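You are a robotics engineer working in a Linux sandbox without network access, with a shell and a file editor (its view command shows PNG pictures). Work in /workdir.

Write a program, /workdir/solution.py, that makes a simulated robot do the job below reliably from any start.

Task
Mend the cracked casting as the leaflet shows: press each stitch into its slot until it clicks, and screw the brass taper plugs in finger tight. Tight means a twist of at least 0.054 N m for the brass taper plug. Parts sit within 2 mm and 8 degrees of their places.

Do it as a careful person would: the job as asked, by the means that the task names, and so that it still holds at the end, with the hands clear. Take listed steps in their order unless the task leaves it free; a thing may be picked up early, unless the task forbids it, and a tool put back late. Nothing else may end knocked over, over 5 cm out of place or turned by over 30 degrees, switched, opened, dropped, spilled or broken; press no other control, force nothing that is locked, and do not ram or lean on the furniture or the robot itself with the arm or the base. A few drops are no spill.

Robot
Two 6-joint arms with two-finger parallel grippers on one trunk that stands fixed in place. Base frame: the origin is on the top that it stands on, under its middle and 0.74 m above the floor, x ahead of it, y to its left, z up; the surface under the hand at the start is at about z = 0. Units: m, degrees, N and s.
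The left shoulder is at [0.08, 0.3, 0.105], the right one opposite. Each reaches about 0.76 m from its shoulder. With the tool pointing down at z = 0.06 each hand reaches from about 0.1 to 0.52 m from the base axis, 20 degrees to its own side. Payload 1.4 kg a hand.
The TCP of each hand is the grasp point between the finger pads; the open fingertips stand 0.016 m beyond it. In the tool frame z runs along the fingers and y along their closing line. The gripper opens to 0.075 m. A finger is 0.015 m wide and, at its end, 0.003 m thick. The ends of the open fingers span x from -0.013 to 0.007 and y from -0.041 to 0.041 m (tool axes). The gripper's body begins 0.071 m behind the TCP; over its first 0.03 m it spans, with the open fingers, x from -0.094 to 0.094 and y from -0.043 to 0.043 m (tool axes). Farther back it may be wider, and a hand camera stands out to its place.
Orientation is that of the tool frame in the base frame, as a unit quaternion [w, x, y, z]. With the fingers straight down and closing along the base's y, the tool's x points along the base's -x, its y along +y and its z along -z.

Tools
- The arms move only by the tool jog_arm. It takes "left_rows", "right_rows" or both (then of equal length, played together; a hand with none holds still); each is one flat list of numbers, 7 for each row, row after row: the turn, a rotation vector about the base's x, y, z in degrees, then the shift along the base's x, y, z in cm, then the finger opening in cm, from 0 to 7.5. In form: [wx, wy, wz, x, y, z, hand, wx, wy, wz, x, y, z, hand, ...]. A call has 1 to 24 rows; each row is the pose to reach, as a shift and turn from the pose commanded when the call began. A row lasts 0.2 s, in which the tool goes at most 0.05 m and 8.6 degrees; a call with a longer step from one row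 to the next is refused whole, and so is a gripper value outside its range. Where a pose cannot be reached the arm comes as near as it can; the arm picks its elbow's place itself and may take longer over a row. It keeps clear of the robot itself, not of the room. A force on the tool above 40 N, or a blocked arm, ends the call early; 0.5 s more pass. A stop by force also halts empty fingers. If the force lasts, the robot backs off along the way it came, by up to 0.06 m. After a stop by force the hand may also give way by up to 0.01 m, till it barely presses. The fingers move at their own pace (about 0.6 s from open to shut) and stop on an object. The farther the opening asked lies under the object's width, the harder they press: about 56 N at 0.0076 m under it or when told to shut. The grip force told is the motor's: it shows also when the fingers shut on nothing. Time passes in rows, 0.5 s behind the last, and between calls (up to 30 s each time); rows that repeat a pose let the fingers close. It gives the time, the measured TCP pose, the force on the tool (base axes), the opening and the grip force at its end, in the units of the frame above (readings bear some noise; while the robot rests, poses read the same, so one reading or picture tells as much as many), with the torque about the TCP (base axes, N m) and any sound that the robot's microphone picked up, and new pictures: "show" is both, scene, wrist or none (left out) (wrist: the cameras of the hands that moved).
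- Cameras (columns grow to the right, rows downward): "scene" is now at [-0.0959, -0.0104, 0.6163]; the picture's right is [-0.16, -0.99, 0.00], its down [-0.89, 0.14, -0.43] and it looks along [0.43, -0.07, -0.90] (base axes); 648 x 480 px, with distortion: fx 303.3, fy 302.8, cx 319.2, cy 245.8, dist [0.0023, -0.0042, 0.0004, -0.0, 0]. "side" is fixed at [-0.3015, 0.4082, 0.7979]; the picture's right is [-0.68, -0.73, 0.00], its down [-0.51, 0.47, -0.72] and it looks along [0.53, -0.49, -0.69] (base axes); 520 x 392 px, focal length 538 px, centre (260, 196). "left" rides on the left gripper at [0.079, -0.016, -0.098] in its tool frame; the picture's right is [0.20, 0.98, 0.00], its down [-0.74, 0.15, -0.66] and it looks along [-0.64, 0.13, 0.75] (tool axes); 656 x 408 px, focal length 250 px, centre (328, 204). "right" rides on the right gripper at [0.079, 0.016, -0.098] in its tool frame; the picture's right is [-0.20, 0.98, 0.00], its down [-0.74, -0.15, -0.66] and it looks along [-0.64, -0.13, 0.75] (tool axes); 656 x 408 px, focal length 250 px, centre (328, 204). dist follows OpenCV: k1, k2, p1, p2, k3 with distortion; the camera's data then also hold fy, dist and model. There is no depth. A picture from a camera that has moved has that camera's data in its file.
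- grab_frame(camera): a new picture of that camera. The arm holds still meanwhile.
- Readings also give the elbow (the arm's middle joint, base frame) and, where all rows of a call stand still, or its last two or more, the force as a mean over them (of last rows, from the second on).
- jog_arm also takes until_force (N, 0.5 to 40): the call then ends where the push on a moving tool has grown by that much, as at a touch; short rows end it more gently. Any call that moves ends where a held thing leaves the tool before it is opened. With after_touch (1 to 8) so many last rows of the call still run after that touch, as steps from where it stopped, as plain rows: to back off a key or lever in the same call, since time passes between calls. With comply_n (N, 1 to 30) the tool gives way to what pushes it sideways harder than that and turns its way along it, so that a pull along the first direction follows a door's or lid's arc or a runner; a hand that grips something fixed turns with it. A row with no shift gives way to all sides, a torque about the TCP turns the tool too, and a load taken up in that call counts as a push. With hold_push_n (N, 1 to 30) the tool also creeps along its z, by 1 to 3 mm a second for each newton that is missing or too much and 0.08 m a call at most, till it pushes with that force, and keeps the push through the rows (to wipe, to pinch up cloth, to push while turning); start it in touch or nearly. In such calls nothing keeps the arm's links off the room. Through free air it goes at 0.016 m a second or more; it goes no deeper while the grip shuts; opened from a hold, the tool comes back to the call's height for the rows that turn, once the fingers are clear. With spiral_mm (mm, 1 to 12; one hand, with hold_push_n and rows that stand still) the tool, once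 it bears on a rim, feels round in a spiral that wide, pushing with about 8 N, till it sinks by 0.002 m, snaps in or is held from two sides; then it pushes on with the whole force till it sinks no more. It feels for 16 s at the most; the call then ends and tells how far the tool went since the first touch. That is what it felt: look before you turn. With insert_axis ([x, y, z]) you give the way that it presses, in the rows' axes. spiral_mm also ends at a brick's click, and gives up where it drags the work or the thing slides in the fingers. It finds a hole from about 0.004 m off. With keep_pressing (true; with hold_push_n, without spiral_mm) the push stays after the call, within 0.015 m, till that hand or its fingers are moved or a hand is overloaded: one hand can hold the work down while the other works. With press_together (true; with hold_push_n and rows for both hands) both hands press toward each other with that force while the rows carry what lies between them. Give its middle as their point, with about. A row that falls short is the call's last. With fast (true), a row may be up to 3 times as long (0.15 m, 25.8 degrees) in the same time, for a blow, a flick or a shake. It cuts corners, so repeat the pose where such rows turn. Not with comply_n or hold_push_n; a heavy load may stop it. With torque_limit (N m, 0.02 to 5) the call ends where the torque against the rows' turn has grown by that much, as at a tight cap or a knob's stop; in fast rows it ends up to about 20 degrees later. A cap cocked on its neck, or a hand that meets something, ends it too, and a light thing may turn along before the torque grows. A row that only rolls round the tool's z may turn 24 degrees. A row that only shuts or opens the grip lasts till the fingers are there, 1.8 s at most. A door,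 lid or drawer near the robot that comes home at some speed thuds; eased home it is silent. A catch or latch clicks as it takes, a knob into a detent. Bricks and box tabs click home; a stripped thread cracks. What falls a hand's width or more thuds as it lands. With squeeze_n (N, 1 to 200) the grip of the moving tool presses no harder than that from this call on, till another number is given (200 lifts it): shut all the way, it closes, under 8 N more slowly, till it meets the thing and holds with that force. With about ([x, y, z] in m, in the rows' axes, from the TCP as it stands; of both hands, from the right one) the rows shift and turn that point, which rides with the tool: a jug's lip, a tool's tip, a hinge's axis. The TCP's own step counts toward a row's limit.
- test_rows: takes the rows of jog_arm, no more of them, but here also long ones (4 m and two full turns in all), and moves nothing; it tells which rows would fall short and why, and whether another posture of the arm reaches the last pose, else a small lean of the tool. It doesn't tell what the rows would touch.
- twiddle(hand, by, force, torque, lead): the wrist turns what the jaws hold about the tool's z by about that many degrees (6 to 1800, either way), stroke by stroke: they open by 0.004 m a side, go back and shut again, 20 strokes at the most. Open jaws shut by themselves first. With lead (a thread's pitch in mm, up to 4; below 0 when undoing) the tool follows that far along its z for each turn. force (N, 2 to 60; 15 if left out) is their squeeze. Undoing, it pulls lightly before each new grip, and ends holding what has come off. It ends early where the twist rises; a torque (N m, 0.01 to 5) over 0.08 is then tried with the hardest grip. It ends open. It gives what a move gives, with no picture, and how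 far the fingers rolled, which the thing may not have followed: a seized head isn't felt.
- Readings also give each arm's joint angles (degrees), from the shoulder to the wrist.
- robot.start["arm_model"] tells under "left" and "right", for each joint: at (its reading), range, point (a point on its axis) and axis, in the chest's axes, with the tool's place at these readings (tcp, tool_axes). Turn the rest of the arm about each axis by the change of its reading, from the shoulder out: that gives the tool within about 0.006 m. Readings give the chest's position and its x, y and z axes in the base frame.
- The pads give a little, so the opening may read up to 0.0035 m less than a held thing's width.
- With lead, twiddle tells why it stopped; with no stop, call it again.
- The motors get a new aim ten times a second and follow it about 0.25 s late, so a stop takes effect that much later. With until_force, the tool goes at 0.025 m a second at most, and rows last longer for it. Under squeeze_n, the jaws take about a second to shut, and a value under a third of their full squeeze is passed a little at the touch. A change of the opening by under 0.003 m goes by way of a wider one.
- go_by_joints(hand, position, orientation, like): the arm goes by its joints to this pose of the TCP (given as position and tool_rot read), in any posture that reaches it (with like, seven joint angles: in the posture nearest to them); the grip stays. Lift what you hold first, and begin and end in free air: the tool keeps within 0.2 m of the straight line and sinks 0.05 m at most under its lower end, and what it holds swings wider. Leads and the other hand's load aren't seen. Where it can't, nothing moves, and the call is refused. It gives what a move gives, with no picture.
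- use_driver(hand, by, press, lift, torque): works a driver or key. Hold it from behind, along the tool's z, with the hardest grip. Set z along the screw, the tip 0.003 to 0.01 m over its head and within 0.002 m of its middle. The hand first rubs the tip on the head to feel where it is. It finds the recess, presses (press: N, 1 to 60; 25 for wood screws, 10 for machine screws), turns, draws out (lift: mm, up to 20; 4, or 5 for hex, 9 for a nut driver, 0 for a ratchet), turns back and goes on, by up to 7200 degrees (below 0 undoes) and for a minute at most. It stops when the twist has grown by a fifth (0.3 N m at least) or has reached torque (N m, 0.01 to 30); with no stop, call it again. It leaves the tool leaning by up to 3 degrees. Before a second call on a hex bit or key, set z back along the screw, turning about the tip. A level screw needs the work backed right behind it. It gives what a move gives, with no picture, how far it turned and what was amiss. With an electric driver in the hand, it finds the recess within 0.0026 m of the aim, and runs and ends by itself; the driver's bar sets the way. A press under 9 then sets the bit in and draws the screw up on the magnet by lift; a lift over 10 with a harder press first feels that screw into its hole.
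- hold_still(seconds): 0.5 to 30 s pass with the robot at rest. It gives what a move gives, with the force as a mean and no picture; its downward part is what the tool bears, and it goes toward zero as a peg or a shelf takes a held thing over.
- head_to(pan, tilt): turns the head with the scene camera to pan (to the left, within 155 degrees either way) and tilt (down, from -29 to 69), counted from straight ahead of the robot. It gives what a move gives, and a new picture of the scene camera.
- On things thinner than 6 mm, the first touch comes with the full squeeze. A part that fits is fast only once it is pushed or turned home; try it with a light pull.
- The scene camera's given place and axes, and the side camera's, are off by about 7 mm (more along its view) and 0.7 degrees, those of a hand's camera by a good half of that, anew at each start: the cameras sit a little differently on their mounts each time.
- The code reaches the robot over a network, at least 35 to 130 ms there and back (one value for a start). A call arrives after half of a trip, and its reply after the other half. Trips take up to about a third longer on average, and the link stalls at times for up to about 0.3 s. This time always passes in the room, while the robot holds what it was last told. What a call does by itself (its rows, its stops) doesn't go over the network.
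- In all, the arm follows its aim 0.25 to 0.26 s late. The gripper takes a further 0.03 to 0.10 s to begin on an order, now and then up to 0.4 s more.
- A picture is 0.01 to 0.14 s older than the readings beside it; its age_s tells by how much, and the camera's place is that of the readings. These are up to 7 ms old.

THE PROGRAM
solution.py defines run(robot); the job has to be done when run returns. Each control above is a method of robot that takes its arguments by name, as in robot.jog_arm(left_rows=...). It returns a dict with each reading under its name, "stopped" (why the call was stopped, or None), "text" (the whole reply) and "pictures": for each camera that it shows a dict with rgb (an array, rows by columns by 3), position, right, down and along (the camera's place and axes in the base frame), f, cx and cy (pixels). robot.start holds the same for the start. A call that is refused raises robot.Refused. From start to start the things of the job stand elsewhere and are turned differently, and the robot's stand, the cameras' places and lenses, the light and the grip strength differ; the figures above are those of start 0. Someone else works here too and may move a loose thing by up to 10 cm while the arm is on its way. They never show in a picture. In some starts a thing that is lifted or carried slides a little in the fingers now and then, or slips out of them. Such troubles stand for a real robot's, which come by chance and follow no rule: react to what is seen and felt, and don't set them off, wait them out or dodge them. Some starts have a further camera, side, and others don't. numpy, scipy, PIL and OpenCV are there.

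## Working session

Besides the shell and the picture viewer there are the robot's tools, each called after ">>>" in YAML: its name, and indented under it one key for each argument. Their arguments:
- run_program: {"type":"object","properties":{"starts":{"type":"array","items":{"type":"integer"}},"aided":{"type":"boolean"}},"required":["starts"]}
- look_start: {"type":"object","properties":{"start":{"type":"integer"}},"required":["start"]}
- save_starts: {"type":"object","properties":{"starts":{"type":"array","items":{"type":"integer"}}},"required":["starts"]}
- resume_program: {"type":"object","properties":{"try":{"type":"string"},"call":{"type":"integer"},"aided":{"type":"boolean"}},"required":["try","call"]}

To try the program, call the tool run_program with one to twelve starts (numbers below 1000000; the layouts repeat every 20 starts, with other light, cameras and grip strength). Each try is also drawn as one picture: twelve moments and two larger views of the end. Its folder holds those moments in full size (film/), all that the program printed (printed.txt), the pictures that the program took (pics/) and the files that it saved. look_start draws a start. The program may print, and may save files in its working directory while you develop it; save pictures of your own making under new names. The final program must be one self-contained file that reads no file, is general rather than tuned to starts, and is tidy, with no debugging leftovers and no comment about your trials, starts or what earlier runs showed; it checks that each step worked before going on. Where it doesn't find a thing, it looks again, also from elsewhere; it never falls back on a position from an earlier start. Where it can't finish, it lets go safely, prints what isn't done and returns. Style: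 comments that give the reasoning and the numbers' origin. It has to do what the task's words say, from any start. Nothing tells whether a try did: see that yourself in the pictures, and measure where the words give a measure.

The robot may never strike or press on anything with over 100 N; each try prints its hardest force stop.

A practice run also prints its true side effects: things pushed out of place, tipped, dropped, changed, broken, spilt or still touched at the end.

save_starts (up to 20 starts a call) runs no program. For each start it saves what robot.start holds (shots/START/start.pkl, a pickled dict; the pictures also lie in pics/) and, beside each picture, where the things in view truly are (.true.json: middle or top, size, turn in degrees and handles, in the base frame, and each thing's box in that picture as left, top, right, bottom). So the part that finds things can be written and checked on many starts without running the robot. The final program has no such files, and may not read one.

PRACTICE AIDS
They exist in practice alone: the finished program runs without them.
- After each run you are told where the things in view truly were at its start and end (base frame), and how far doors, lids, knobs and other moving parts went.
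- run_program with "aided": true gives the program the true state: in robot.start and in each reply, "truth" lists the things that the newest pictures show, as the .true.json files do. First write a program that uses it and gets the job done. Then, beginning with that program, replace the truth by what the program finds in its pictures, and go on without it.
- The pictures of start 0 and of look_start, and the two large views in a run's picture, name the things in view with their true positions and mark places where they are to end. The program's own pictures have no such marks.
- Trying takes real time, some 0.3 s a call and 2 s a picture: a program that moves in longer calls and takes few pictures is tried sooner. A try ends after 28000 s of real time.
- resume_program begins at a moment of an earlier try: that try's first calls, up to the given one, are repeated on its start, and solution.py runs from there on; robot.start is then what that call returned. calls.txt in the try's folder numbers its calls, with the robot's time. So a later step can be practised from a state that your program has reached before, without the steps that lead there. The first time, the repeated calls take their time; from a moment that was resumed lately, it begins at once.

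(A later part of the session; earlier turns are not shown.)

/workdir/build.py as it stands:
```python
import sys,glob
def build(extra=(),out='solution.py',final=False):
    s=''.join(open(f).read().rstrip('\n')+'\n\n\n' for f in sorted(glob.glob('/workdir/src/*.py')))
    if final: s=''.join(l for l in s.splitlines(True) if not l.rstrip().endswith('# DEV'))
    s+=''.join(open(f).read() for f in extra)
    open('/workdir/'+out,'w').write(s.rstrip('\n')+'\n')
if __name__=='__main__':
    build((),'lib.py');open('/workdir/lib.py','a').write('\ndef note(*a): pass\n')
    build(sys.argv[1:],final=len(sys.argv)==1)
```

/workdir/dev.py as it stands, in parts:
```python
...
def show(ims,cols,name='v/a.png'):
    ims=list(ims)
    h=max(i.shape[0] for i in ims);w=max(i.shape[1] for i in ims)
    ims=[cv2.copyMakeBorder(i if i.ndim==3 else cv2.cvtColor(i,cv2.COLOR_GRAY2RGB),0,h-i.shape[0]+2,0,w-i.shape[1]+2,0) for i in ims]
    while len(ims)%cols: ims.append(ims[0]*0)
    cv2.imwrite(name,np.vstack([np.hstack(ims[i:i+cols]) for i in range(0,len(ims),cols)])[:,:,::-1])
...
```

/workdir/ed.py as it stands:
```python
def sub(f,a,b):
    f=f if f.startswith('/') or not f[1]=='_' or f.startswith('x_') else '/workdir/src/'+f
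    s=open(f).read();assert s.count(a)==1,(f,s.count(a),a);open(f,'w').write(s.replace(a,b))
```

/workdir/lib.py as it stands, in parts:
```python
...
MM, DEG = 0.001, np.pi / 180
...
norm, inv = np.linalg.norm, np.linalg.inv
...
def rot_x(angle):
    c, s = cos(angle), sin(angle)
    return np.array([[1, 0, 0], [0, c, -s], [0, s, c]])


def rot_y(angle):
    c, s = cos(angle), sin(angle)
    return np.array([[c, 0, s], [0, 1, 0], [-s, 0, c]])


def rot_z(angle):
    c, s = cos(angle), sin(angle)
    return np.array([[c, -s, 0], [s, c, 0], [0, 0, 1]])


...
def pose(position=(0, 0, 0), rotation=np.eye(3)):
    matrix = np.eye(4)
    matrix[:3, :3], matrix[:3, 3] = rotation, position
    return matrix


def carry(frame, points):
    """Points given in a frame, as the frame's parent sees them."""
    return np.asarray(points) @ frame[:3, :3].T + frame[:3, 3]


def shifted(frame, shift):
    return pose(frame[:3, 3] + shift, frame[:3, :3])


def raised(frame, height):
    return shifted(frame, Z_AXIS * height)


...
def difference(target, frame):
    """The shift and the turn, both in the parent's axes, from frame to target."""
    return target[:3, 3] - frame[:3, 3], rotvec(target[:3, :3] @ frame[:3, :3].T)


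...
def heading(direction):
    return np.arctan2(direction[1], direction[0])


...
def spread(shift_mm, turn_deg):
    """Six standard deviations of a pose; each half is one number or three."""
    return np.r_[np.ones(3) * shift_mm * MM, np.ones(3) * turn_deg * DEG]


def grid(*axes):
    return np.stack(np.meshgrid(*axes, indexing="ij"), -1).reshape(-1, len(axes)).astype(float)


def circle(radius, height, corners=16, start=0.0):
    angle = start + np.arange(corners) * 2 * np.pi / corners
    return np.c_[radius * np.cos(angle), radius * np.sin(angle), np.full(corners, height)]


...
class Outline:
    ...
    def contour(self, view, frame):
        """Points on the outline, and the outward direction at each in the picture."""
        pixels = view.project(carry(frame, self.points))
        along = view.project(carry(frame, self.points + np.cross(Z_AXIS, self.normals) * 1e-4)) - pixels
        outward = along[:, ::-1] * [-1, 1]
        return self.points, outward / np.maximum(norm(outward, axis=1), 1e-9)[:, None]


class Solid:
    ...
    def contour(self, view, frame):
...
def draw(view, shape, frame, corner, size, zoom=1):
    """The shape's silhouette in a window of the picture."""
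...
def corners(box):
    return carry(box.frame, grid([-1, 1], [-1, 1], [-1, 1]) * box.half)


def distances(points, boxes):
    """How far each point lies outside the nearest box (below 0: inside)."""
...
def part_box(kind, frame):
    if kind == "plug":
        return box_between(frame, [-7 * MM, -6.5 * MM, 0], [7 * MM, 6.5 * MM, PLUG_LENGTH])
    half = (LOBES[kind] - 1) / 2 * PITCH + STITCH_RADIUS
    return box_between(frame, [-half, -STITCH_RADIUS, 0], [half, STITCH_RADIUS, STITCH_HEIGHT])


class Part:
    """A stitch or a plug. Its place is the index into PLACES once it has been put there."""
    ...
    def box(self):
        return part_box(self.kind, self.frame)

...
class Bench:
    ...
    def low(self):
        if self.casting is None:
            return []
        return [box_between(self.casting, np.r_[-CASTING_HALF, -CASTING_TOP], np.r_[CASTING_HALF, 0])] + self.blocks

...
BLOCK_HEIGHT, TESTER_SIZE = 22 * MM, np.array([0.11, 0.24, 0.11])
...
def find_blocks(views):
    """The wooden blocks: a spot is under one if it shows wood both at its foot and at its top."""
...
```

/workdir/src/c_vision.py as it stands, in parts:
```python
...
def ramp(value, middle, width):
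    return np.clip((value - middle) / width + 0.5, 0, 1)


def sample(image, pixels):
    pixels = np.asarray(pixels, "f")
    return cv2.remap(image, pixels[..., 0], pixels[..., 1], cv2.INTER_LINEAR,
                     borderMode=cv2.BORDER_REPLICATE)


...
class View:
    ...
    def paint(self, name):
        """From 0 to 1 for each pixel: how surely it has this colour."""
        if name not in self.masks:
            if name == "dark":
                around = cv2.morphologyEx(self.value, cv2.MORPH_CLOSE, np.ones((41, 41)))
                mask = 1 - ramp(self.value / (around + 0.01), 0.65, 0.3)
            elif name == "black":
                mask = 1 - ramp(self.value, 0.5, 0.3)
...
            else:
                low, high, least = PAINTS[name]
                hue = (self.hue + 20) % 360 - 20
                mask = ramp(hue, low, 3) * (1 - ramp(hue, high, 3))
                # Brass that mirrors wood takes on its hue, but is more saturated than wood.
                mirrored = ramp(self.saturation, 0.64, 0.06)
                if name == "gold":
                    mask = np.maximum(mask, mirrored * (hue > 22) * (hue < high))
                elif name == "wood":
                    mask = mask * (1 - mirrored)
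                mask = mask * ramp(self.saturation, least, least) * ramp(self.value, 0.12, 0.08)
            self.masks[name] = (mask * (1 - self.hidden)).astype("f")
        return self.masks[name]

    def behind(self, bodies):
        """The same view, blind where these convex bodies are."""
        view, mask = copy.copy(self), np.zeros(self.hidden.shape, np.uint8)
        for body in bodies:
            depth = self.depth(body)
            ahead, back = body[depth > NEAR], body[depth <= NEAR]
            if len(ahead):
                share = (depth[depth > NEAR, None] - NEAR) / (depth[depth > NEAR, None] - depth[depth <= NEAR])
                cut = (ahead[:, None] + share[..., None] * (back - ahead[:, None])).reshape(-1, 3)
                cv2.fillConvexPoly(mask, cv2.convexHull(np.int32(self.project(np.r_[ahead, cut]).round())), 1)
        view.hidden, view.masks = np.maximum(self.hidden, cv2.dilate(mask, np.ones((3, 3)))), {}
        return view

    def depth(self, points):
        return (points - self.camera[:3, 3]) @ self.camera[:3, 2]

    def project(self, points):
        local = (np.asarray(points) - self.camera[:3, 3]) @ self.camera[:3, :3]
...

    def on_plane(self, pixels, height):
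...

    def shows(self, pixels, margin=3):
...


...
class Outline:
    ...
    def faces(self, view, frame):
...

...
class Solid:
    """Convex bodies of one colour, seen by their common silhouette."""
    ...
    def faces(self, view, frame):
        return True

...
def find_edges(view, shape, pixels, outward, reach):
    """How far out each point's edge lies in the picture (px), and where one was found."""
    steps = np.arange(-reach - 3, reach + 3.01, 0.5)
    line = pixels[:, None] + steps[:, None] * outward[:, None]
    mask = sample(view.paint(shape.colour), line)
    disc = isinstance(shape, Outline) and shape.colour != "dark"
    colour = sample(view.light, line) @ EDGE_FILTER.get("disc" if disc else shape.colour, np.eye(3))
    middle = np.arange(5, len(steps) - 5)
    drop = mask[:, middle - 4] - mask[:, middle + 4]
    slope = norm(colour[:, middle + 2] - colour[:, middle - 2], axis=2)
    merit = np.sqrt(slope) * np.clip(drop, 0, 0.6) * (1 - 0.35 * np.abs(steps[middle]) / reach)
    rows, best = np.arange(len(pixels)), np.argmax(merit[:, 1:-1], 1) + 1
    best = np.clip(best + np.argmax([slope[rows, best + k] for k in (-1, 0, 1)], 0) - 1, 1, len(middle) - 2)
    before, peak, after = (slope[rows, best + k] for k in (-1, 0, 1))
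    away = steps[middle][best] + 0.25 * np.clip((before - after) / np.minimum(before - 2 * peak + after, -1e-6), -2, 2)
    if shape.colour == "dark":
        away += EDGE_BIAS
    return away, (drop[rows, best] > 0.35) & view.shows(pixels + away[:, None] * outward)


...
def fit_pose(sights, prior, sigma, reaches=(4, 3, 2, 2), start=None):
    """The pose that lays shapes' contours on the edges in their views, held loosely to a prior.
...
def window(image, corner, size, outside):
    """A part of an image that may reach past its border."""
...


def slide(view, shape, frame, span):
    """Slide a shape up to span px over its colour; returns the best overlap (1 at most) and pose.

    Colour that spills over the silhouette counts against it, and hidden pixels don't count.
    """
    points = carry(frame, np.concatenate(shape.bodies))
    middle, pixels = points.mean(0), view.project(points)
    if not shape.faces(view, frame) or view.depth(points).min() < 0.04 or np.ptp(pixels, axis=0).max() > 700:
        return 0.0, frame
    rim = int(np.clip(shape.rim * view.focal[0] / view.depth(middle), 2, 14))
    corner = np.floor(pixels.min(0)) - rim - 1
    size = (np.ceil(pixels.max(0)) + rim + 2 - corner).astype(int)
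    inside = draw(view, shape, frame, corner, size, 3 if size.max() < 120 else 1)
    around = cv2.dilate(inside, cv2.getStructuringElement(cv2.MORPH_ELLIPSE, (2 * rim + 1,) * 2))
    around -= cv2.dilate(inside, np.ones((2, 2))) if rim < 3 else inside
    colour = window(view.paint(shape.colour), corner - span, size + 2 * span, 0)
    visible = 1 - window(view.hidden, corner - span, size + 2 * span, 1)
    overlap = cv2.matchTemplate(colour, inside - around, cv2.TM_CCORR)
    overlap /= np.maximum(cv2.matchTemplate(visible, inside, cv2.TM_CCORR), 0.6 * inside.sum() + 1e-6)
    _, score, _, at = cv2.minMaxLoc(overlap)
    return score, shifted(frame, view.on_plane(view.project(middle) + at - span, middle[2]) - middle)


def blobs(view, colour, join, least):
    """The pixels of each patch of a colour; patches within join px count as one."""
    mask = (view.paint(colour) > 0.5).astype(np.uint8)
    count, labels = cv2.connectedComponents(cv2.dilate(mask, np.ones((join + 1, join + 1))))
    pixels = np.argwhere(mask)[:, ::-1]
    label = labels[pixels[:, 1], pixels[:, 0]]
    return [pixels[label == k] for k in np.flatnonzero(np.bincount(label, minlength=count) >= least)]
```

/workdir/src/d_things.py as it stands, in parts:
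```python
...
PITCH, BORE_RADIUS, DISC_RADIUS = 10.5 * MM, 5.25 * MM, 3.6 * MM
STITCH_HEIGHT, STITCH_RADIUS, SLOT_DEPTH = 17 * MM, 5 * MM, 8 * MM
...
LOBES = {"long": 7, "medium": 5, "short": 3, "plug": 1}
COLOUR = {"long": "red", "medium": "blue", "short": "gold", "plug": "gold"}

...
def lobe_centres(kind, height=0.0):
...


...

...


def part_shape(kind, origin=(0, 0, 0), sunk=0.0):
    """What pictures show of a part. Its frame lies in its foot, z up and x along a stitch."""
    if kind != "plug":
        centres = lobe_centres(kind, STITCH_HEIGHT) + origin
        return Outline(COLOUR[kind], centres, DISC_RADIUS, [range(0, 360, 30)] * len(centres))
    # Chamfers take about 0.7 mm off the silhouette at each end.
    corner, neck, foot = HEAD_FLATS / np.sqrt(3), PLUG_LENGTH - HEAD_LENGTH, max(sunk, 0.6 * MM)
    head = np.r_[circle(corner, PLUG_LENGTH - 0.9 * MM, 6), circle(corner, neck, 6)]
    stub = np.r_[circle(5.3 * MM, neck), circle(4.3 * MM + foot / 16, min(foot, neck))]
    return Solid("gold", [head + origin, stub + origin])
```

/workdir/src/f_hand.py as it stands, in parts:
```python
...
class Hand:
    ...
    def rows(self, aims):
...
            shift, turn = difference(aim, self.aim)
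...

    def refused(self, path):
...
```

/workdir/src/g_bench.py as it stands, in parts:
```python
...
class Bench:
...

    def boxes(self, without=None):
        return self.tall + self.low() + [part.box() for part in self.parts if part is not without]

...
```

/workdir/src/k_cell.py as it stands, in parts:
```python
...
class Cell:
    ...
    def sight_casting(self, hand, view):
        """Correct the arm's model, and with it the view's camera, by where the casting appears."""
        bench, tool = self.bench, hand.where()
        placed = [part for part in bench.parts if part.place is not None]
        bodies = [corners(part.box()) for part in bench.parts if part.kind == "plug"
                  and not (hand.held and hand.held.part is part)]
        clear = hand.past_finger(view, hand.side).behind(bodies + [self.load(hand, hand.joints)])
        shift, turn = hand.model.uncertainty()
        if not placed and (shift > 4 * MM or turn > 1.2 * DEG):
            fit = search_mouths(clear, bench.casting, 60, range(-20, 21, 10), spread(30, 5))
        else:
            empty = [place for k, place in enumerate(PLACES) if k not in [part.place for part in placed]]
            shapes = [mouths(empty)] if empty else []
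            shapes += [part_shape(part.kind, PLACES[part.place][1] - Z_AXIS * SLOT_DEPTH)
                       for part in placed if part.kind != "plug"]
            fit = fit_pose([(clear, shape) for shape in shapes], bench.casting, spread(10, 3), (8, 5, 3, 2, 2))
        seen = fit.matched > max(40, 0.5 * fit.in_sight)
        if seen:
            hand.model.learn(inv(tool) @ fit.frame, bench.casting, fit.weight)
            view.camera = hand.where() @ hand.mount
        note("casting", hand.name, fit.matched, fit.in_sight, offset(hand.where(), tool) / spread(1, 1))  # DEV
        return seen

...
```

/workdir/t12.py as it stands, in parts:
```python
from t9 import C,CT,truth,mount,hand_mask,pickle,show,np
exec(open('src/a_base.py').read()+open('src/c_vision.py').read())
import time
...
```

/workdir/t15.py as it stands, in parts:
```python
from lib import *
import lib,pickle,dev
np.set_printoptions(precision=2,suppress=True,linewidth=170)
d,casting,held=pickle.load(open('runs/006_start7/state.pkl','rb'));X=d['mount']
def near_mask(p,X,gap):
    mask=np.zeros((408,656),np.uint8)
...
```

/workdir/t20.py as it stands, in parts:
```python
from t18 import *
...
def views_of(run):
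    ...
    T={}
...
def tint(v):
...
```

```bash
cd /workdir && python3 - <<'E'
from ed import sub
sub('f_hand.py','''        steps = [difference(aim, self.aim) for aim in aims]
        rows = [np.r_[turn / DEG, shift * 100, self.opening * 100] for shift, turn in steps]
        return {self.name + "_rows": np.concatenate(rows).tolist()}
''','''        """The robot's rows for these aims; their turns run on past half a circle without a jump."""
        rows, last = [], np.zeros(3)
        for aim in aims:
            shift, turn = difference(aim, self.aim)
            last = min(turn, turn * (1 - 2 * np.pi / max(norm(turn), 1e-9)), key=lambda way: norm(way - last))
            rows += [*last / DEG, *shift * 100, self.opening * 100]
        return {self.name + "_rows": [float(value) for value in rows]}
''')
sub('c_vision.py','''            elif name == "black":
                mask = 1 - ramp(self.value, 0.5, 0.3)
''','''            elif name == "black":
                mask = 1 - ramp(self.value, 0.5, 0.3)
            elif name == "steel":
                # Bare steel is striped lighter and darker than what it lies on, but neither black nor coloured.
                around = cv2.medianBlur(np.uint8(self.value.clip(0, 1.25) * 200), 61) / np.float32(200)
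                mask = ramp(np.abs(self.value / (around + 0.01) - 1), 0.15, 0.1)
                mask = mask * (1 - cv2.dilate(ramp(self.saturation, 0.3, 0.1), np.ones((2, 2))))
                mask = cv2.morphologyEx(mask, cv2.MORPH_CLOSE, np.ones((5, 5)))
                mask = mask * (1 - cv2.morphologyEx(1 - ramp(self.value, 0.35, 0.1), cv2.MORPH_OPEN, np.ones((3, 3))))
''')
sub('d_things.py','''def part_shape(kind''','''def steel_shape(kind):
    ends = lobe_centres(kind)[[0, -1]]
    return Solid("steel", [np.concatenate([circle(STITCH_RADIUS, z) + end for end in ends for z in (0, STITCH_HEIGHT)])])


def part_shape(kind''')
E
cat > src/i_find.py <<'E'
# ---------------------------------------------------------------- finding the parts

# The heights at which a part's lowest point may rest over a block (in a drilled hole, in a groove,
# on top) and over the casting (in a hole or slot, on top).
RESTS_ON_BLOCK, RESTS_ON_CASTING = np.array([11, 16, 21]) * MM, np.array([13, 18, 24]) * MM


def upright(frame):
    return frame[2, 2] > cos(25 * DEG)


def support(bench, point):
    """The top of the casting or block under a point, or of the table."""
    under = [box for box in bench.low() if distances(np.r_[point[:2], 10 * MM][None], [box])[0] < 0]
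    return max((2 * box.half[2] for box in under), default=0.0)


def shapes_of(bench, kind, frame):
    """An upright stitch is known by its discs; any other also by its bare steel."""
    if kind == "plug":
        sunk = support(bench, frame[:3, 3]) - frame[2, 3] if upright(frame) else 0.0
        return [part_shape(kind, sunk=sunk)]
    return [part_shape(kind)] + [steel_shape(kind)] * (not upright(frame))


def stances(kind, colour, along, toward):
    """The ways in which a part may lie to make a patch of this colour that is longest `along`."""
    turns = along + np.array([-14, 0, 14]) * DEG
    if kind == "plug":
        return [rot_z(0), rot_z(30 * DEG)] + [rot_z(turn + flip) @ rot_x(np.pi / 2)
                                              for turn in turns for flip in (-np.pi / 2, np.pi / 2)]
    if colour == "steel":
        return [rot_z(turn) @ rot_x(roll) for turn in turns for roll in (-np.pi / 2, np.pi / 2, np.pi)]
    return ([rot_z(along) @ rot_x(roll) for roll in (0, -np.pi / 2, np.pi / 2)]
            + [rot_z(toward + turn * DEG) @ rot_y(np.pi / 2) for turn in (-50, -25, 0, 25, 50)])


def guesses(bench, view, colour):
    """For each patch of a colour in a view, the few poses of parts that explain it best."""
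    kinds = [kind for kind in LOBES if COLOUR[kind] == colour or colour == "steel" and kind != "plug"]
    for pixels in blobs(view, colour, {"steel": 0, "gold": 5}.get(colour, 9), 150 if colour == "steel" else 25):
        flat, centre = view.on_plane(pixels, 10 * MM), pixels.mean(0)
        middle = flat.mean(0)
        spreads, axes = np.linalg.eigh(np.cov(flat[:, :2].T))
        if (norm(middle - view.camera[:3, 3]) > 0.45 or not 0.03 < middle[0] < 0.62
                or spreads[1] > (35 * MM) ** 2 or spreads[0] > (11 * MM) ** 2):
            continue
        top = max(support(bench, view.on_plane(centre, z * MM)) for z in (25, 35, 45))
        rests = [0.0, *(() if top == 0 else RESTS_ON_CASTING if top > BLOCK_HEIGHT else RESTS_ON_BLOCK)]
        found = []
        for kind, rest in product(kinds, rests):
            shape = steel_shape(kind) if colour == "steel" else part_shape(kind)
            for rotation in stances(kind, colour, heading(axes[:, 1]), heading(view.camera[:3, 3] - middle)):
                frame = pose(rotation=rotation)
                frame = raised(frame, rest - corners(part_box(kind, frame))[:, 2].min())
                seen = carry(frame, np.concatenate(shape.bodies)).mean(0)
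                frame = shifted(frame, view.on_plane(centre, seen[2]) - seen)
                under = support(bench, part_box(kind, frame).frame[:3, 3])
                if (rest > 0) == (under > 0) and (rest > under - 3 * MM or upright(frame)):
                    found.append((*slide(view, shape, frame, 4), kind, shape))
        found.sort(key=lambda guess: -guess[0])
        for score, frame, kind, shape in found[:4]:
            if score > max(0.35, found[0][0] - 0.15):
                yield Part(kind, fit_pose([(view, shape)], frame, lying_sigma(frame, 4, 0.3, 12, 0.3), (3, 2)).frame)


def lying_sigma(frame, shift, height, turn, tilt):
    """How well a resting part's pose is known: it may slide and turn about the vertical, but hardly more."""
    return spread((shift, shift, height), tilt + turn * frame[2, :3] ** 2)


def sights_of(bench, part, views, span):
    """Each view that should show a part, with the shape it shows and how well it does."""
    middle, sights = part.middle(), []
    for view, shape in product(views, shapes_of(bench, part.kind, part.frame)):
        way = view.camera[:3, 3] - middle
        if norm(way) > 0.45 or view.depth(middle) < 0.05 or not shape.faces(view, part.frame):
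            continue
        points = carry(part.frame, np.concatenate(shape.bodies))
        line = points.mean(0) + np.linspace(0.04, 0.4, 10)[:, None] * way
        if view.shows(view.project(points)).mean() > 0.8 and distances(line, bench.low()).min() > 0:
            sights.append((slide(view, shape, part.frame, span)[0], view, shape))
    return sights


def agreement(sights):
    """Near views count most, and a part seen once or twice is doubted. The shape that fits worse decides."""
    means = []
    for colour in {shape.colour for _, _, shape in sights}:
        scores = np.sort([score for score, _, shape in sights if shape.colour == colour])
        scores = scores[len(scores) // 4:]
        means.append(scores.mean())
    views = len({id(view) for _, view, _ in sights})
    return min(means, default=0.0) * views / (views + 0.25)


def find_parts(bench, views):
    """The parts on which several views agree."""
    parts, candidates = [], []
    for view, colour in product(views, ("red", "blue", "gold", "steel")):
        for guess in guesses(bench, view, colour):
            guess.score = agreement(sights_of(bench, guess, views, 3))
            candidates.append(guess)
    for part in sorted(candidates, key=lambda part: -part.score):
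        if part.score > 0.2 and not any(overlap(part, other) for other in parts):
            parts.append(part)
    return parts


def overlap(part, other):
    return min(distances(a.middle()[None], [b.box()])[0] for a, b in ((part, other), (other, part))) < 4 * MM


E
python3 build.py; cat > t22.py <<'E'
from t20 import *
KIND={'long stitch':'long','medium stitch':'medium','short stitch':'short','brass taper plug':'plug'}
def shift_of(P,T):
    d=[]
    for t in T:
        if t['name'] in KIND:
            c=[p for p in P if p.kind==KIND[t['name']] and norm(p.middle()-t['centre'])<0.03]
            if c: d.append(c[0].middle()-t['centre'])
    return np.median(d,0)*[1,1,0]
def judge(P,T,verbose=True):
    s=shift_of(P,T);used=set();L=[]
    for t in T:
        if t['name'] not in KIND: continue
        c=[p for p in P if norm(p.middle()-s-t['centre'])<0.012]
        if not c: L.append('MISS %s%s'%(t['name'][:4],np.array(t['centre'])/MM));continue
        p=c[0];used.add(id(p));e=p.middle()-s-t['centre'];tilt=np.arccos(p.frame[2,2].clip(-1,1))/DEG
        bad=p.kind!=KIND[t['name']] or abs(tilt-t['tilt'])>6 or abs(e[2])>0.003
        L.append(('BAD(%s t%d/%d z%d)'%(p.kind,tilt,t['tilt'],e[2]/MM) if bad else '')+'%s%s%.2f'%(t['name'][0],'*' if t['tilt'] else '',p.score))
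    print(' '.join(L),'| false:',' '.join('%s%s%.2f'%(p.kind[0]+('' if upright(p.frame) else '*'),p.middle()/MM,p.score) for p in P if id(p) not in used and p.score>0.25))
RUNS=['018_start10']+['019_start%d'%i for i in (20,22,23,24,34)]
if __name__=='__main__':
  for r in RUNS:
    S,V,B,T=views_of(r);V=V[:int(sys.argv[1])];t=time.time();B.blocks=find_blocks(V);P=find_parts(B,V);print(r,'%.0fs'%(time.time()-t),len(B.blocks),end=' ');judge(P,T)
E
python3 t22.py 20
```

```text
018_start10 12s 2 l0.75 m0.68 b0.76 m*0.71 b*0.77 s0.71 b0.82 s0.77 b*0.80 b0.75 | false: p*[290. 339.   7.]0.71 s*[  88. -385.    5.]0.63 s*[133. 283.   8.]0.57 s*[  88. -213.    5.]0.54 s*[190. -75.  29.]0.52 s*[ 144. -164.    9.]0.49 s*[ 258. -270.   33.]0.47 s*[ 191. -290.   32.]0.47 m*[37. 35.  5.]0.44 p*[ 138. -345.    7.]0.42 p*[ 282. -818.    7.]0.40 p*[ 130. -325.    7.]0.36 s*[ 94. 216.   5.]0.36 p*[ 226. -574.    6.]0.35 s*[ 271. -780.    9.]0.34 p*[ 148. -322.    6.]0.33 s*[193. 266.   9.]0.33 m*[162. -73.   9.]0.32 m*[ 148. -710.    5.]0.31 s*[ 171. -292.    8.]0.30 s*[228. 315.   8.]0.29 p*[ 308. -330.    7.]0.28 m*[ 301. -308.   33.]0.26
019_start20 10s 2 l0.63 b0.80 m0.69 b0.83 m0.75 b0.80 s0.58 b*0.58 s0.52 b0.83 | false: p*[279. 339.   7.]0.61 p[280. 325.  18.]0.57 s*[120. 274.   8.]0.52 s*[ 183. -299.   29.]0.49 s*[297. -67.  29.]0.47 p*[ 109. -231.    7.]0.46 m*[  67. -398.    8.]0.43 m*[36. 24.  5.]0.42 m*[  66. -212.    9.]0.42 s*[ 86. 216.   5.]0.40 s*[ 228. -261.   33.]0.38 m*[130.  52.   8.]0.38 s*[ 205. -833.    5.]0.37 p*[ 338. -475.    7.]0.37 m*[413. -72.   9.]0.35 m*[ 266. -228.   33.]0.35 p*[ 346. -310.    6.]0.35 p*[338. -87.   7.]0.33 m*[241. 274.   8.]0.32 p*[ 125. -240.    6.]0.31 s*[ 114. -736.    9.]0.30 s*[ 318. -201.    8.]0.28 s*[185. 263.   9.]0.28 s*[  96. -253.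    5.]0.28 p*[ 334. -287.    6.]0.27 l*[ 293. -407.    8.]0.27 s*[217. 312.   9.]0.26 s*[205. -60.  33.]0.26
019_start22 11s 2 l0.60 b0.81 m0.75 b0.72 m0.68 b*0.61 BAD(short t89/0 z-3)s0.59 b0.84 BAD(short t179/0 z0)s0.57 MISS bras[ 271. -393.   18.] | false: p*[383. 392.   6.]0.71 s*[397. -21.  29.]0.58 p*[ 282. -831.    7.]0.57 s*[228. 319.   9.]0.53 s*[ 399. -245.   29.]0.51 s*[ 362. -199.   29.]0.50 m*[43. 28.  5.]0.49 s*[289. -13.  29.]0.48 s*[ 260. -197.    9.]0.46 m*[ 73. 211.   8.]0.43 p*[ 339. -726.    6.]0.42 l*[  88. -357.    5.]0.42 s*[355. 318.   9.]0.39 s*[ 204. -670.    5.]0.36 p*[ 484. -236.    7.]0.36 m*[  71. -204.    9.]0.35 l*[265. -20.   5.]0.35 s*[  92. -218.    9.]0.35 p*[ 232. -410.    6.]0.34 m*[ 369. -100.   29.]0.34 p*[ 241. -397.    7.]0.34 s*[287. 319.   5.]0.33 s*[282.  39.   9.]0.31 l*[423. -20.   9.]0.31 s*[221. 180.   8.]0.29 s*[104. 216.   9.]0.26 p*[ 442. -207.    7.]0.26 p*[ 479. -254.    7.]0.26
019_start23 10s 2 l0.68 b0.78 m0.66 b0.82 m0.74 b0.80 s0.72 b0.79 BAD(short t179/0 z0)s0.66 b0.80 | false: s*[173.  33.  29.]0.54 s*[294.  25.  29.]0.52 s*[ 180. -192.   33.]0.52 m*[  64. -207.    8.]0.50 l*[  42. -382.    5.]0.48 l*[ 278. -303.    8.]0.48 m*[38. -3.  5.]0.45 s*[  82. -218.    9.]0.43 s*[ 188. -725.    5.]0.42 p*[ 168. -775.    6.]0.41 p*[ 107. -121.    6.]0.40 p*[  96. -342.    6.]0.40 s*[ 291. -197.   32.]0.39 p*[110. -25.   7.]0.37 p*[ 112. -322.    7.]0.36 s*[335. 190.   8.]0.35 m*[ 57. 205.   9.]0.35 p*[ 321. -307.    7.]0.35 s*[ 345. -701.    8.]0.35 p*[ 344. -210.    7.]0.33 p*[ 118. -137.    7.]0.31 s*[184. 367.   8.]0.30 m*[ 261. -682.    9.]0.30 s*[ 261. -628.    9.]0.29 p*[108.  -1.   7.]0.29 s*[ 294. -608.    8.]0.28 s*[205. -50.  32.]0.27 s*[54.  9.  8.]0.26 p[ 331. -200.   18.]0.26
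019_start24 12s 2 l0.75 b0.82 m0.68 b0.81 m0.73 b0.81 s0.64 b0.84 BAD(short t179/0 z0)s0.64 b0.82 | false: p*[295. 308.   6.]0.75 l*[ 331. -432.    8.]0.59 l*[ 266. -538.    8.]0.51 p*[ 217. -618.    6.]0.50 m*[ 257. -536.   29.]0.43 s*[  96. -208.    5.]0.43 m*[ 214. -198.   32.]0.43 m*[ 328. -235.    8.]0.42 p*[ 367. -495.    6.]0.39 s*[131. 221.   9.]0.35 s*[56.  5.  8.]0.35 s*[264. 225.   8.]0.35 p*[ 362. -512.    6.]0.34 s*[ 201. -344.   32.]0.34 p*[ 205. -612.    7.]0.34 s*[198. 225.   9.]0.33 p*[ 169. -517.    7.]0.33 m*[  78. -389.    8.]0.32 p*[ 352. -215.    7.]0.30 m*[ 296. -167.   32.]0.30 s*[ 473. -857.    5.]0.28
019_start34 12s 2 l0.69 b0.82 m0.68 b0.81 m0.69 b0.74 s0.68 BAD(plug t0/12 z0)b*0.76 s0.53 b*0.68 | false: p*[392. 293.   7.]0.74 s*[232. 242.   5.]0.58 s*[ 400. -123.   29.]0.55 s*[ 401. -342.   29.]0.53 p*[ 289. -521.    6.]0.53 p*[390. 317.   6.]0.50 p*[ 467. -340.    7.]0.43 p*[ 466. -324.    7.]0.40 s*[ 219. -772.    5.]0.38 s*[255. -78.   8.]0.37 m*[47. 17.  5.]0.37 p*[ 217. -352.    7.]0.36 s*[344. 175.   9.]0.35 m*[ 297. -135.   32.]0.35 s*[290. 217.   8.]0.35 s*[  89. -385.    5.]0.35 s*[361. 214.   9.]0.34 m*[ 341. -133.   33.]0.33 m*[ 287. -894.    5.]0.31 p[ 246. -437.   18.]0.31 m*[359. -62.   9.]0.30 m*[ 376. -446.    8.]0.29 s*[ 296. -362.    9.]0.29 s*[ 265. -429.    8.]0.28 s*[ 283. -486.    9.]0.27
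```

```bash
cd /workdir && python3 - <<'E'
from ed import sub
sub('c_vision.py','''            self.masks[name] = (mask * (1 - self.hidden)).astype("f")
''','''            self.masks[name] = mask.astype("f")
''')
sub('c_vision.py','''        view.hidden, view.masks = np.maximum(self.hidden, cv2.dilate(mask, np.ones((3, 3)))), {}''','''        view.hidden = np.maximum(self.hidden, cv2.dilate(mask, np.ones((3, 3))))''')
sub('c_vision.py','''    mask = sample(view.paint(shape.colour), line)
''','''    mask = sample(view.paint(shape.colour), line) * (1 - sample(view.hidden, line))
''')
sub('c_vision.py','''    around -= cv2.dilate(inside, np.ones((2, 2))) if rim < 3 else inside
    colour = window(view.paint(shape.colour), corner - span, size + 2 * span, 0)
    visible = 1 - window(view.hidden, corner - span, size + 2 * span, 1)
''','''    around = np.maximum(around - np.minimum(3 * cv2.GaussianBlur(inside, (0, 0), 0.8), 1), 0)  # blur spills by a pixel
    visible = 1 - window(view.hidden, corner - span, size + 2 * span, 1)
    colour = window(view.paint(shape.colour), corner - span, size + 2 * span, 0) * visible
''')
sub('c_vision.py','rim = int(np.clip(shape.rim * view.focal[0] / view.depth(middle), 2, 14))','rim = int(np.clip(shape.rim * view.focal[0] / view.depth(middle), 3, 20))')
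sub('c_vision.py','''    mask = (view.paint(colour) > 0.5).astype(np.uint8)''','''    mask = (view.paint(colour) > 0.5 + view.hidden).astype(np.uint8)''')
sub('c_vision.py','''                mask = mask * (1 - cv2.dilate(ramp(self.saturation, 0.3, 0.1), np.ones((2, 2))))
                mask = cv2.morphologyEx(mask, cv2.MORPH_CLOSE, np.ones((5, 5)))
''','''                grey = 1 - ramp(self.saturation, 0.3, 0.1) * ramp(self.value, 0.45, 0.1)
                mask = cv2.morphologyEx(mask * cv2.erode(grey, np.ones((3, 3))), cv2.MORPH_CLOSE, np.ones((5, 5))) * grey
''')
sub('d_things.py','return Solid("gold", [head + origin, stub + origin])','return Solid("gold", [head + origin, stub + origin], rim=11 * MM)')
s=open('src/i_find.py').read()
s=s[:s.index('def sights_of')]+'''def ribbed(view, kind, frame):
    """From 0 to 1: how plainly the side that faces the camera is striped once for each lobe."""
    along = (np.arange(8 * LOBES[kind]) / 8 + (1 / 8 - LOBES[kind]) / 2) * PITCH
    side = np.sign((view.camera[:3, 3] - frame[:3, 3]) @ frame[:3, 1]) * 4 * MM
    points = grid(along, [side], np.array([5, 8.5, 12]) * MM).reshape(-1, 3, 3)
    level = sample(view.value, view.project(carry(frame, points))).mean(1)
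    wave = abs(((level - level.mean()) * np.exp(2j * np.pi * along / PITCH)).mean()) * np.sqrt(2)
    return ramp(wave / (level.std() + 0.02), 0.35, 0.3)


def sights_of(bench, part, views, span):
    """Each view that should show a part, with the shape it shows and how well it does."""
    middle, sights = part.middle(), []
    for view, shape in product(views, shapes_of(bench, part.kind, part.frame)):
        way = view.camera[:3, 3] - middle
        if norm(way) > 0.45 or view.depth(middle) < 0.05 or not shape.faces(view, part.frame):
            continue
        points = carry(part.frame, np.concatenate(shape.bodies))
        line = points.mean(0) + np.linspace(0.04, 0.4, 10)[:, None] * way
        if view.shows(view.project(points)).mean() > 0.7 and distances(line, bench.low()).min() > 0:
            score, frame = slide(view, shape, part.frame, span)
            if shape.colour == "steel":
                score *= ribbed(view, part.kind, frame)
            sights.append((score, view, shape))
    return sights


def agreement(sights):
    """The mean score without the worst quarter, for the shape that fits worse; few views are doubted."""
    means = []
    for colour in {shape.colour for _, _, shape in sights}:
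        scores = np.sort([score for score, _, shape in sights if shape.colour == colour])
        means.append(scores[len(scores) // 4:].mean())
    views = len({id(view) for _, view, _ in sights})
    return min(means, default=0.0) * views / (views + 0.25)


def overlap(part, other):
    return min(distances(a.middle()[None], [b.box()])[0] for a, b in ((part, other), (other, part))) < 4 * MM


def find_parts(bench, views):
    """The loose parts on which the views agree, best first; each hides its pixels from those after it."""
    parts = []

    def lacking(kind):
        return KIT[kind] > sum(part.kind == kind for part in parts + bench.placed())

    views = [view.behind([corners(part.box()) for part in bench.placed()]) for view in views]
    for least, colours in ((0.65, ("red", "blue", "gold")), (FOUND, ("red", "blue", "gold", "steel"))):
        kinds = [kind for kind in KIT if lacking(kind)]
        found = [part for view, colour in product(views, colours) for part in guesses(bench, view, colour, kinds)]
        for part in found:
            part.score = agreement(sights_of(bench, part, views, 3))
        for part in sorted(found, key=lambda part: -part.score):
            if part.score < least or not lacking(part.kind) or any(overlap(part, other) for other in parts):
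                continue
            sights = sights_of(bench, part, views, 3)
            if agreement(sights) > least:
                good = [(view, shape) for score, view, shape in sights if score > 0.5 * part.score]
                part.frame = fit_pose(good, part.frame, resting_sigma(bench, part, 5, 1), (4, 3, 2)).frame
                parts.append(part)
                views = [view.behind([corners(part.box())]) for view in views]
    return parts


def resting_sigma(bench, part, shift, height):
    """A plug that stands in a hole may lean; all else lies flat."""
    in_hole = part.kind == "plug" and support(bench, part.frame[:3, 3]) > part.frame[2, 3] + 1 * MM
    return lying_sigma(part.frame, shift, height, 12, 8 if in_hole else 0.6)


'''
open('src/i_find.py','w').write(s)
sub('i_find.py','''def guesses(bench, view, colour):''','''def guesses(bench, view, colour, kinds):''')
sub('i_find.py','''    kinds = [kind for kind in LOBES if COLOUR[kind] == colour or colour == "steel" and kind != "plug"]
    for pixels in blobs(''','''    kinds = [kind for kind in kinds if COLOUR[kind] == colour or colour == "steel" and kind != "plug"]
    if not kinds:
        return
    for pixels in blobs(''')
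sub('i_find.py','''not 0.03 < middle[0] < 0.62
''','''not 0.03 < middle[0] < 0.62 or middle[1] < -0.76
''')
sub('i_find.py','''def upright(''','''FOUND = 0.45  # the least score of a part; things that merely look alike stay below 0.4


def upright(''')
sub('i_find.py','''* MM


FOUND''','''* MM
FOUND''')
sub('d_things.py','''COLOUR = {''','''KIT = {"long": 1, "medium": 2, "short": 2, "plug": 5}
COLOUR = {''')
sub('g_bench.py','''    def boxes(self''','''    def placed(self):
        return [part for part in self.parts if part.place is not None]

    def boxes(self''')
sub('k_cell.py','''        placed = [part for part in bench.parts if part.place is not None]
''','''        placed = bench.placed()
''')
E
python3 build.py; sed -i 's/^if __name__==.__main__.:\n  for r in RUNS/XX/' t22.py; python3 - <<'E'
s=open('/workdir/t22.py').read()
s=s.replace("  for r in RUNS:\n","  import lib\n  if len(sys.argv)>2: lib.KIT={k:9 for k in KIT};lib.FOUND=0.25\n  for r in RUNS:\n")
open('/workdir/t22.py','w').write(s)
E
(python3 t22.py 20 all > v/o1.txt &  python3 t22.py 10 > v/o2.txt; wait); cat v/o1.txt v/o2.txt
```

```text
018_start10 13s 2 l0.80 m0.81 b0.78 m*0.75 b*0.78 s0.83 b0.82 s0.89 b*0.80 b0.75 | false: p*[288. 341.   4.]0.73 s*[  86. -380.    3.]0.42 s*[  88. -217.    5.]0.34
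019_start20 12s 2 l0.80 b0.81 m0.84 b0.84 m0.81 b0.82 s0.81 b*0.58 s0.75 b0.83 | false: p*[277. 337.   6.]0.59 s*[  98. -233.    5.]0.30 s*[ 85. 216.   5.]0.28 s*[120. 273.   8.]0.28
019_start22 10s 2 l0.69 b0.82 m0.85 b0.71 m0.80 b*0.45 s0.83 b0.84 s0.81 b0.62 | false: p*[383. 394.   6.]0.72 s*[ 363. -199.   26.]0.38 s*[ 400. -245.   28.]0.28
019_start23 11s 2 l0.83 b0.79 m0.74 b0.83 m0.84 b0.81 s0.84 b0.80 s0.82 b0.81 | false: s*[  83. -217.   10.]0.50
019_start24 12s 2 l0.82 b0.83 m0.81 b0.74 m0.81 b0.81 s0.86 b0.86 s0.82 b0.83 | false: p*[293. 305.   4.]0.70 p*[290. 343.   7.]0.34 s*[130. 220.   9.]0.25
019_start34 12s 2 l0.81 b0.82 m0.80 b0.83 m0.77 b0.75 s0.83 b*0.77 s0.82 b*0.72 | false: p*[393. 293.   5.]0.72 s*[403. 385.   5.]0.54 m*[ 343. -133.   32.]0.26
018_start10 4s 2 l0.71 m0.77 b0.74 m*0.73 b*0.72 s0.81 b0.80 s0.86 b*0.78 b0.74 | false: 
019_start20 2s 2 l0.80 b0.61 m0.71 b0.79 m0.78 b0.63 s0.81 b*0.65 s0.81 b0.83 | false: 
019_start22 4s 2 l0.57 b0.72 m0.79 MISS bras[ 424. -227.   18.] m0.78 b*0.50 s0.76 b0.74 s0.75 MISS bras[ 271. -393.   18.] | false: p*[383. 394.   6.]0.72
019_start23 3s 2 l0.78 b0.73 m0.75 b0.79 m0.75 b0.79 s0.79 b0.68 s0.75 b0.77 | false: 
019_start24 2s 2 l0.80 b0.78 m0.82 MISS bras[ 335. -237.   18.] m0.71 b0.79 BAD(short t0/0 z-4)s0.80 b0.73 s0.79 b0.76 | false: p*[291. 303.   6.]0.72
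019_start34 2s 2 l0.75 b0.79 m0.74 b0.76 m0.71 b0.70 BAD(short t0/0 z-3)s0.74 b*0.78 s0.75 b*0.71 | false: 
```

```bash
cd /workdir && cat > t23.py <<'E'
from t22 import *
import lib;lib.KIT={k:9 for k in KIT};lib.FOUND=0.4
ims=[]
for r,spots in (('019_start22',[(383,394),(268,-366),(271,-393)]),('019_start20',[(161,-255),(277,337)]),('019_start34',[(393,293),(331,-235)])):
    S,V,B,T=views_of(r);B.blocks=find_blocks(V);P=find_parts(B,V)
    for s in spots:
        p=min((p for p in P if p.kind=='plug'),key=lambda p:norm(p.middle()[:2]/MM-s));row=[];st=[]
        for sc,v,sh in sights_of(B,p,V,3):
            m=(draw(v,sh,slide(v,sh,p.frame,3)[1],np.zeros(2),v.size)>0.9)&(v.paint('gold')>0.5)
            if m.sum()>20: st.append([np.median(v.hue[m]),np.median(v.saturation[m])*100,np.median(v.value[m])*100])
            q=v.project(p.middle());k=int(0.04*250/v.depth(p.middle()));im=tint(v)
            im=cv2.resize(window(im,np.floor(q-k),(2*k,2*k),0),(170,170),interpolation=cv2.INTER_CUBIC)
            pts,_=sh.contour(v,p.frame)
            for x in (v.project(carry(p.frame,pts))-np.floor(q-k)+.5)*170/(2*k)-.5: cv2.circle(im,tuple(np.int32(x.round())),0,(255,0,255),-1)
            cv2.putText(im,'%.2f'%sc,(3,14),0,0.5,(255,0,255),1);row.append(im)
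        print(r,s,'tilt %.0f'%(np.arccos(p.frame[2,2])/DEG),' '.join(str(np.array(x)) for x in st))
        ims+=(row+[row[0]*0]*8)[:8]
show(ims,8)
E
python3 t23.py
```

```text
019_start22 (383, 394) tilt 90 [ 44.  63. 105.]
019_start22 (268, -366) tilt 90 [40. 61. 68.] [40. 59. 61.] [40. 58. 67.] [40. 60. 62.]
019_start22 (271, -393) tilt 0 [39. 55. 69.] [40. 57. 63.] [38. 59. 66.] [40. 57. 67.] [ 43.  53. 149.]
019_start20 (161, -255) tilt 90 [41. 57. 60.] [41. 55. 56.] [40. 54. 68.]
019_start20 (277, 337) tilt 90 [44. 71. 97.]
019_start34 (393, 293) tilt 90 [ 44.  78. 100.] [ 44.  70. 110.] [ 44.  78. 101.] [ 45.  81. 100.]
019_start34 (331, -235) tilt 11 [40. 58. 53.] [40. 58. 53.] [40. 60. 47.] [38. 40. 55.] [39. 59. 48.] [40. 52. 56.] [ 42.  53. 130.]
```

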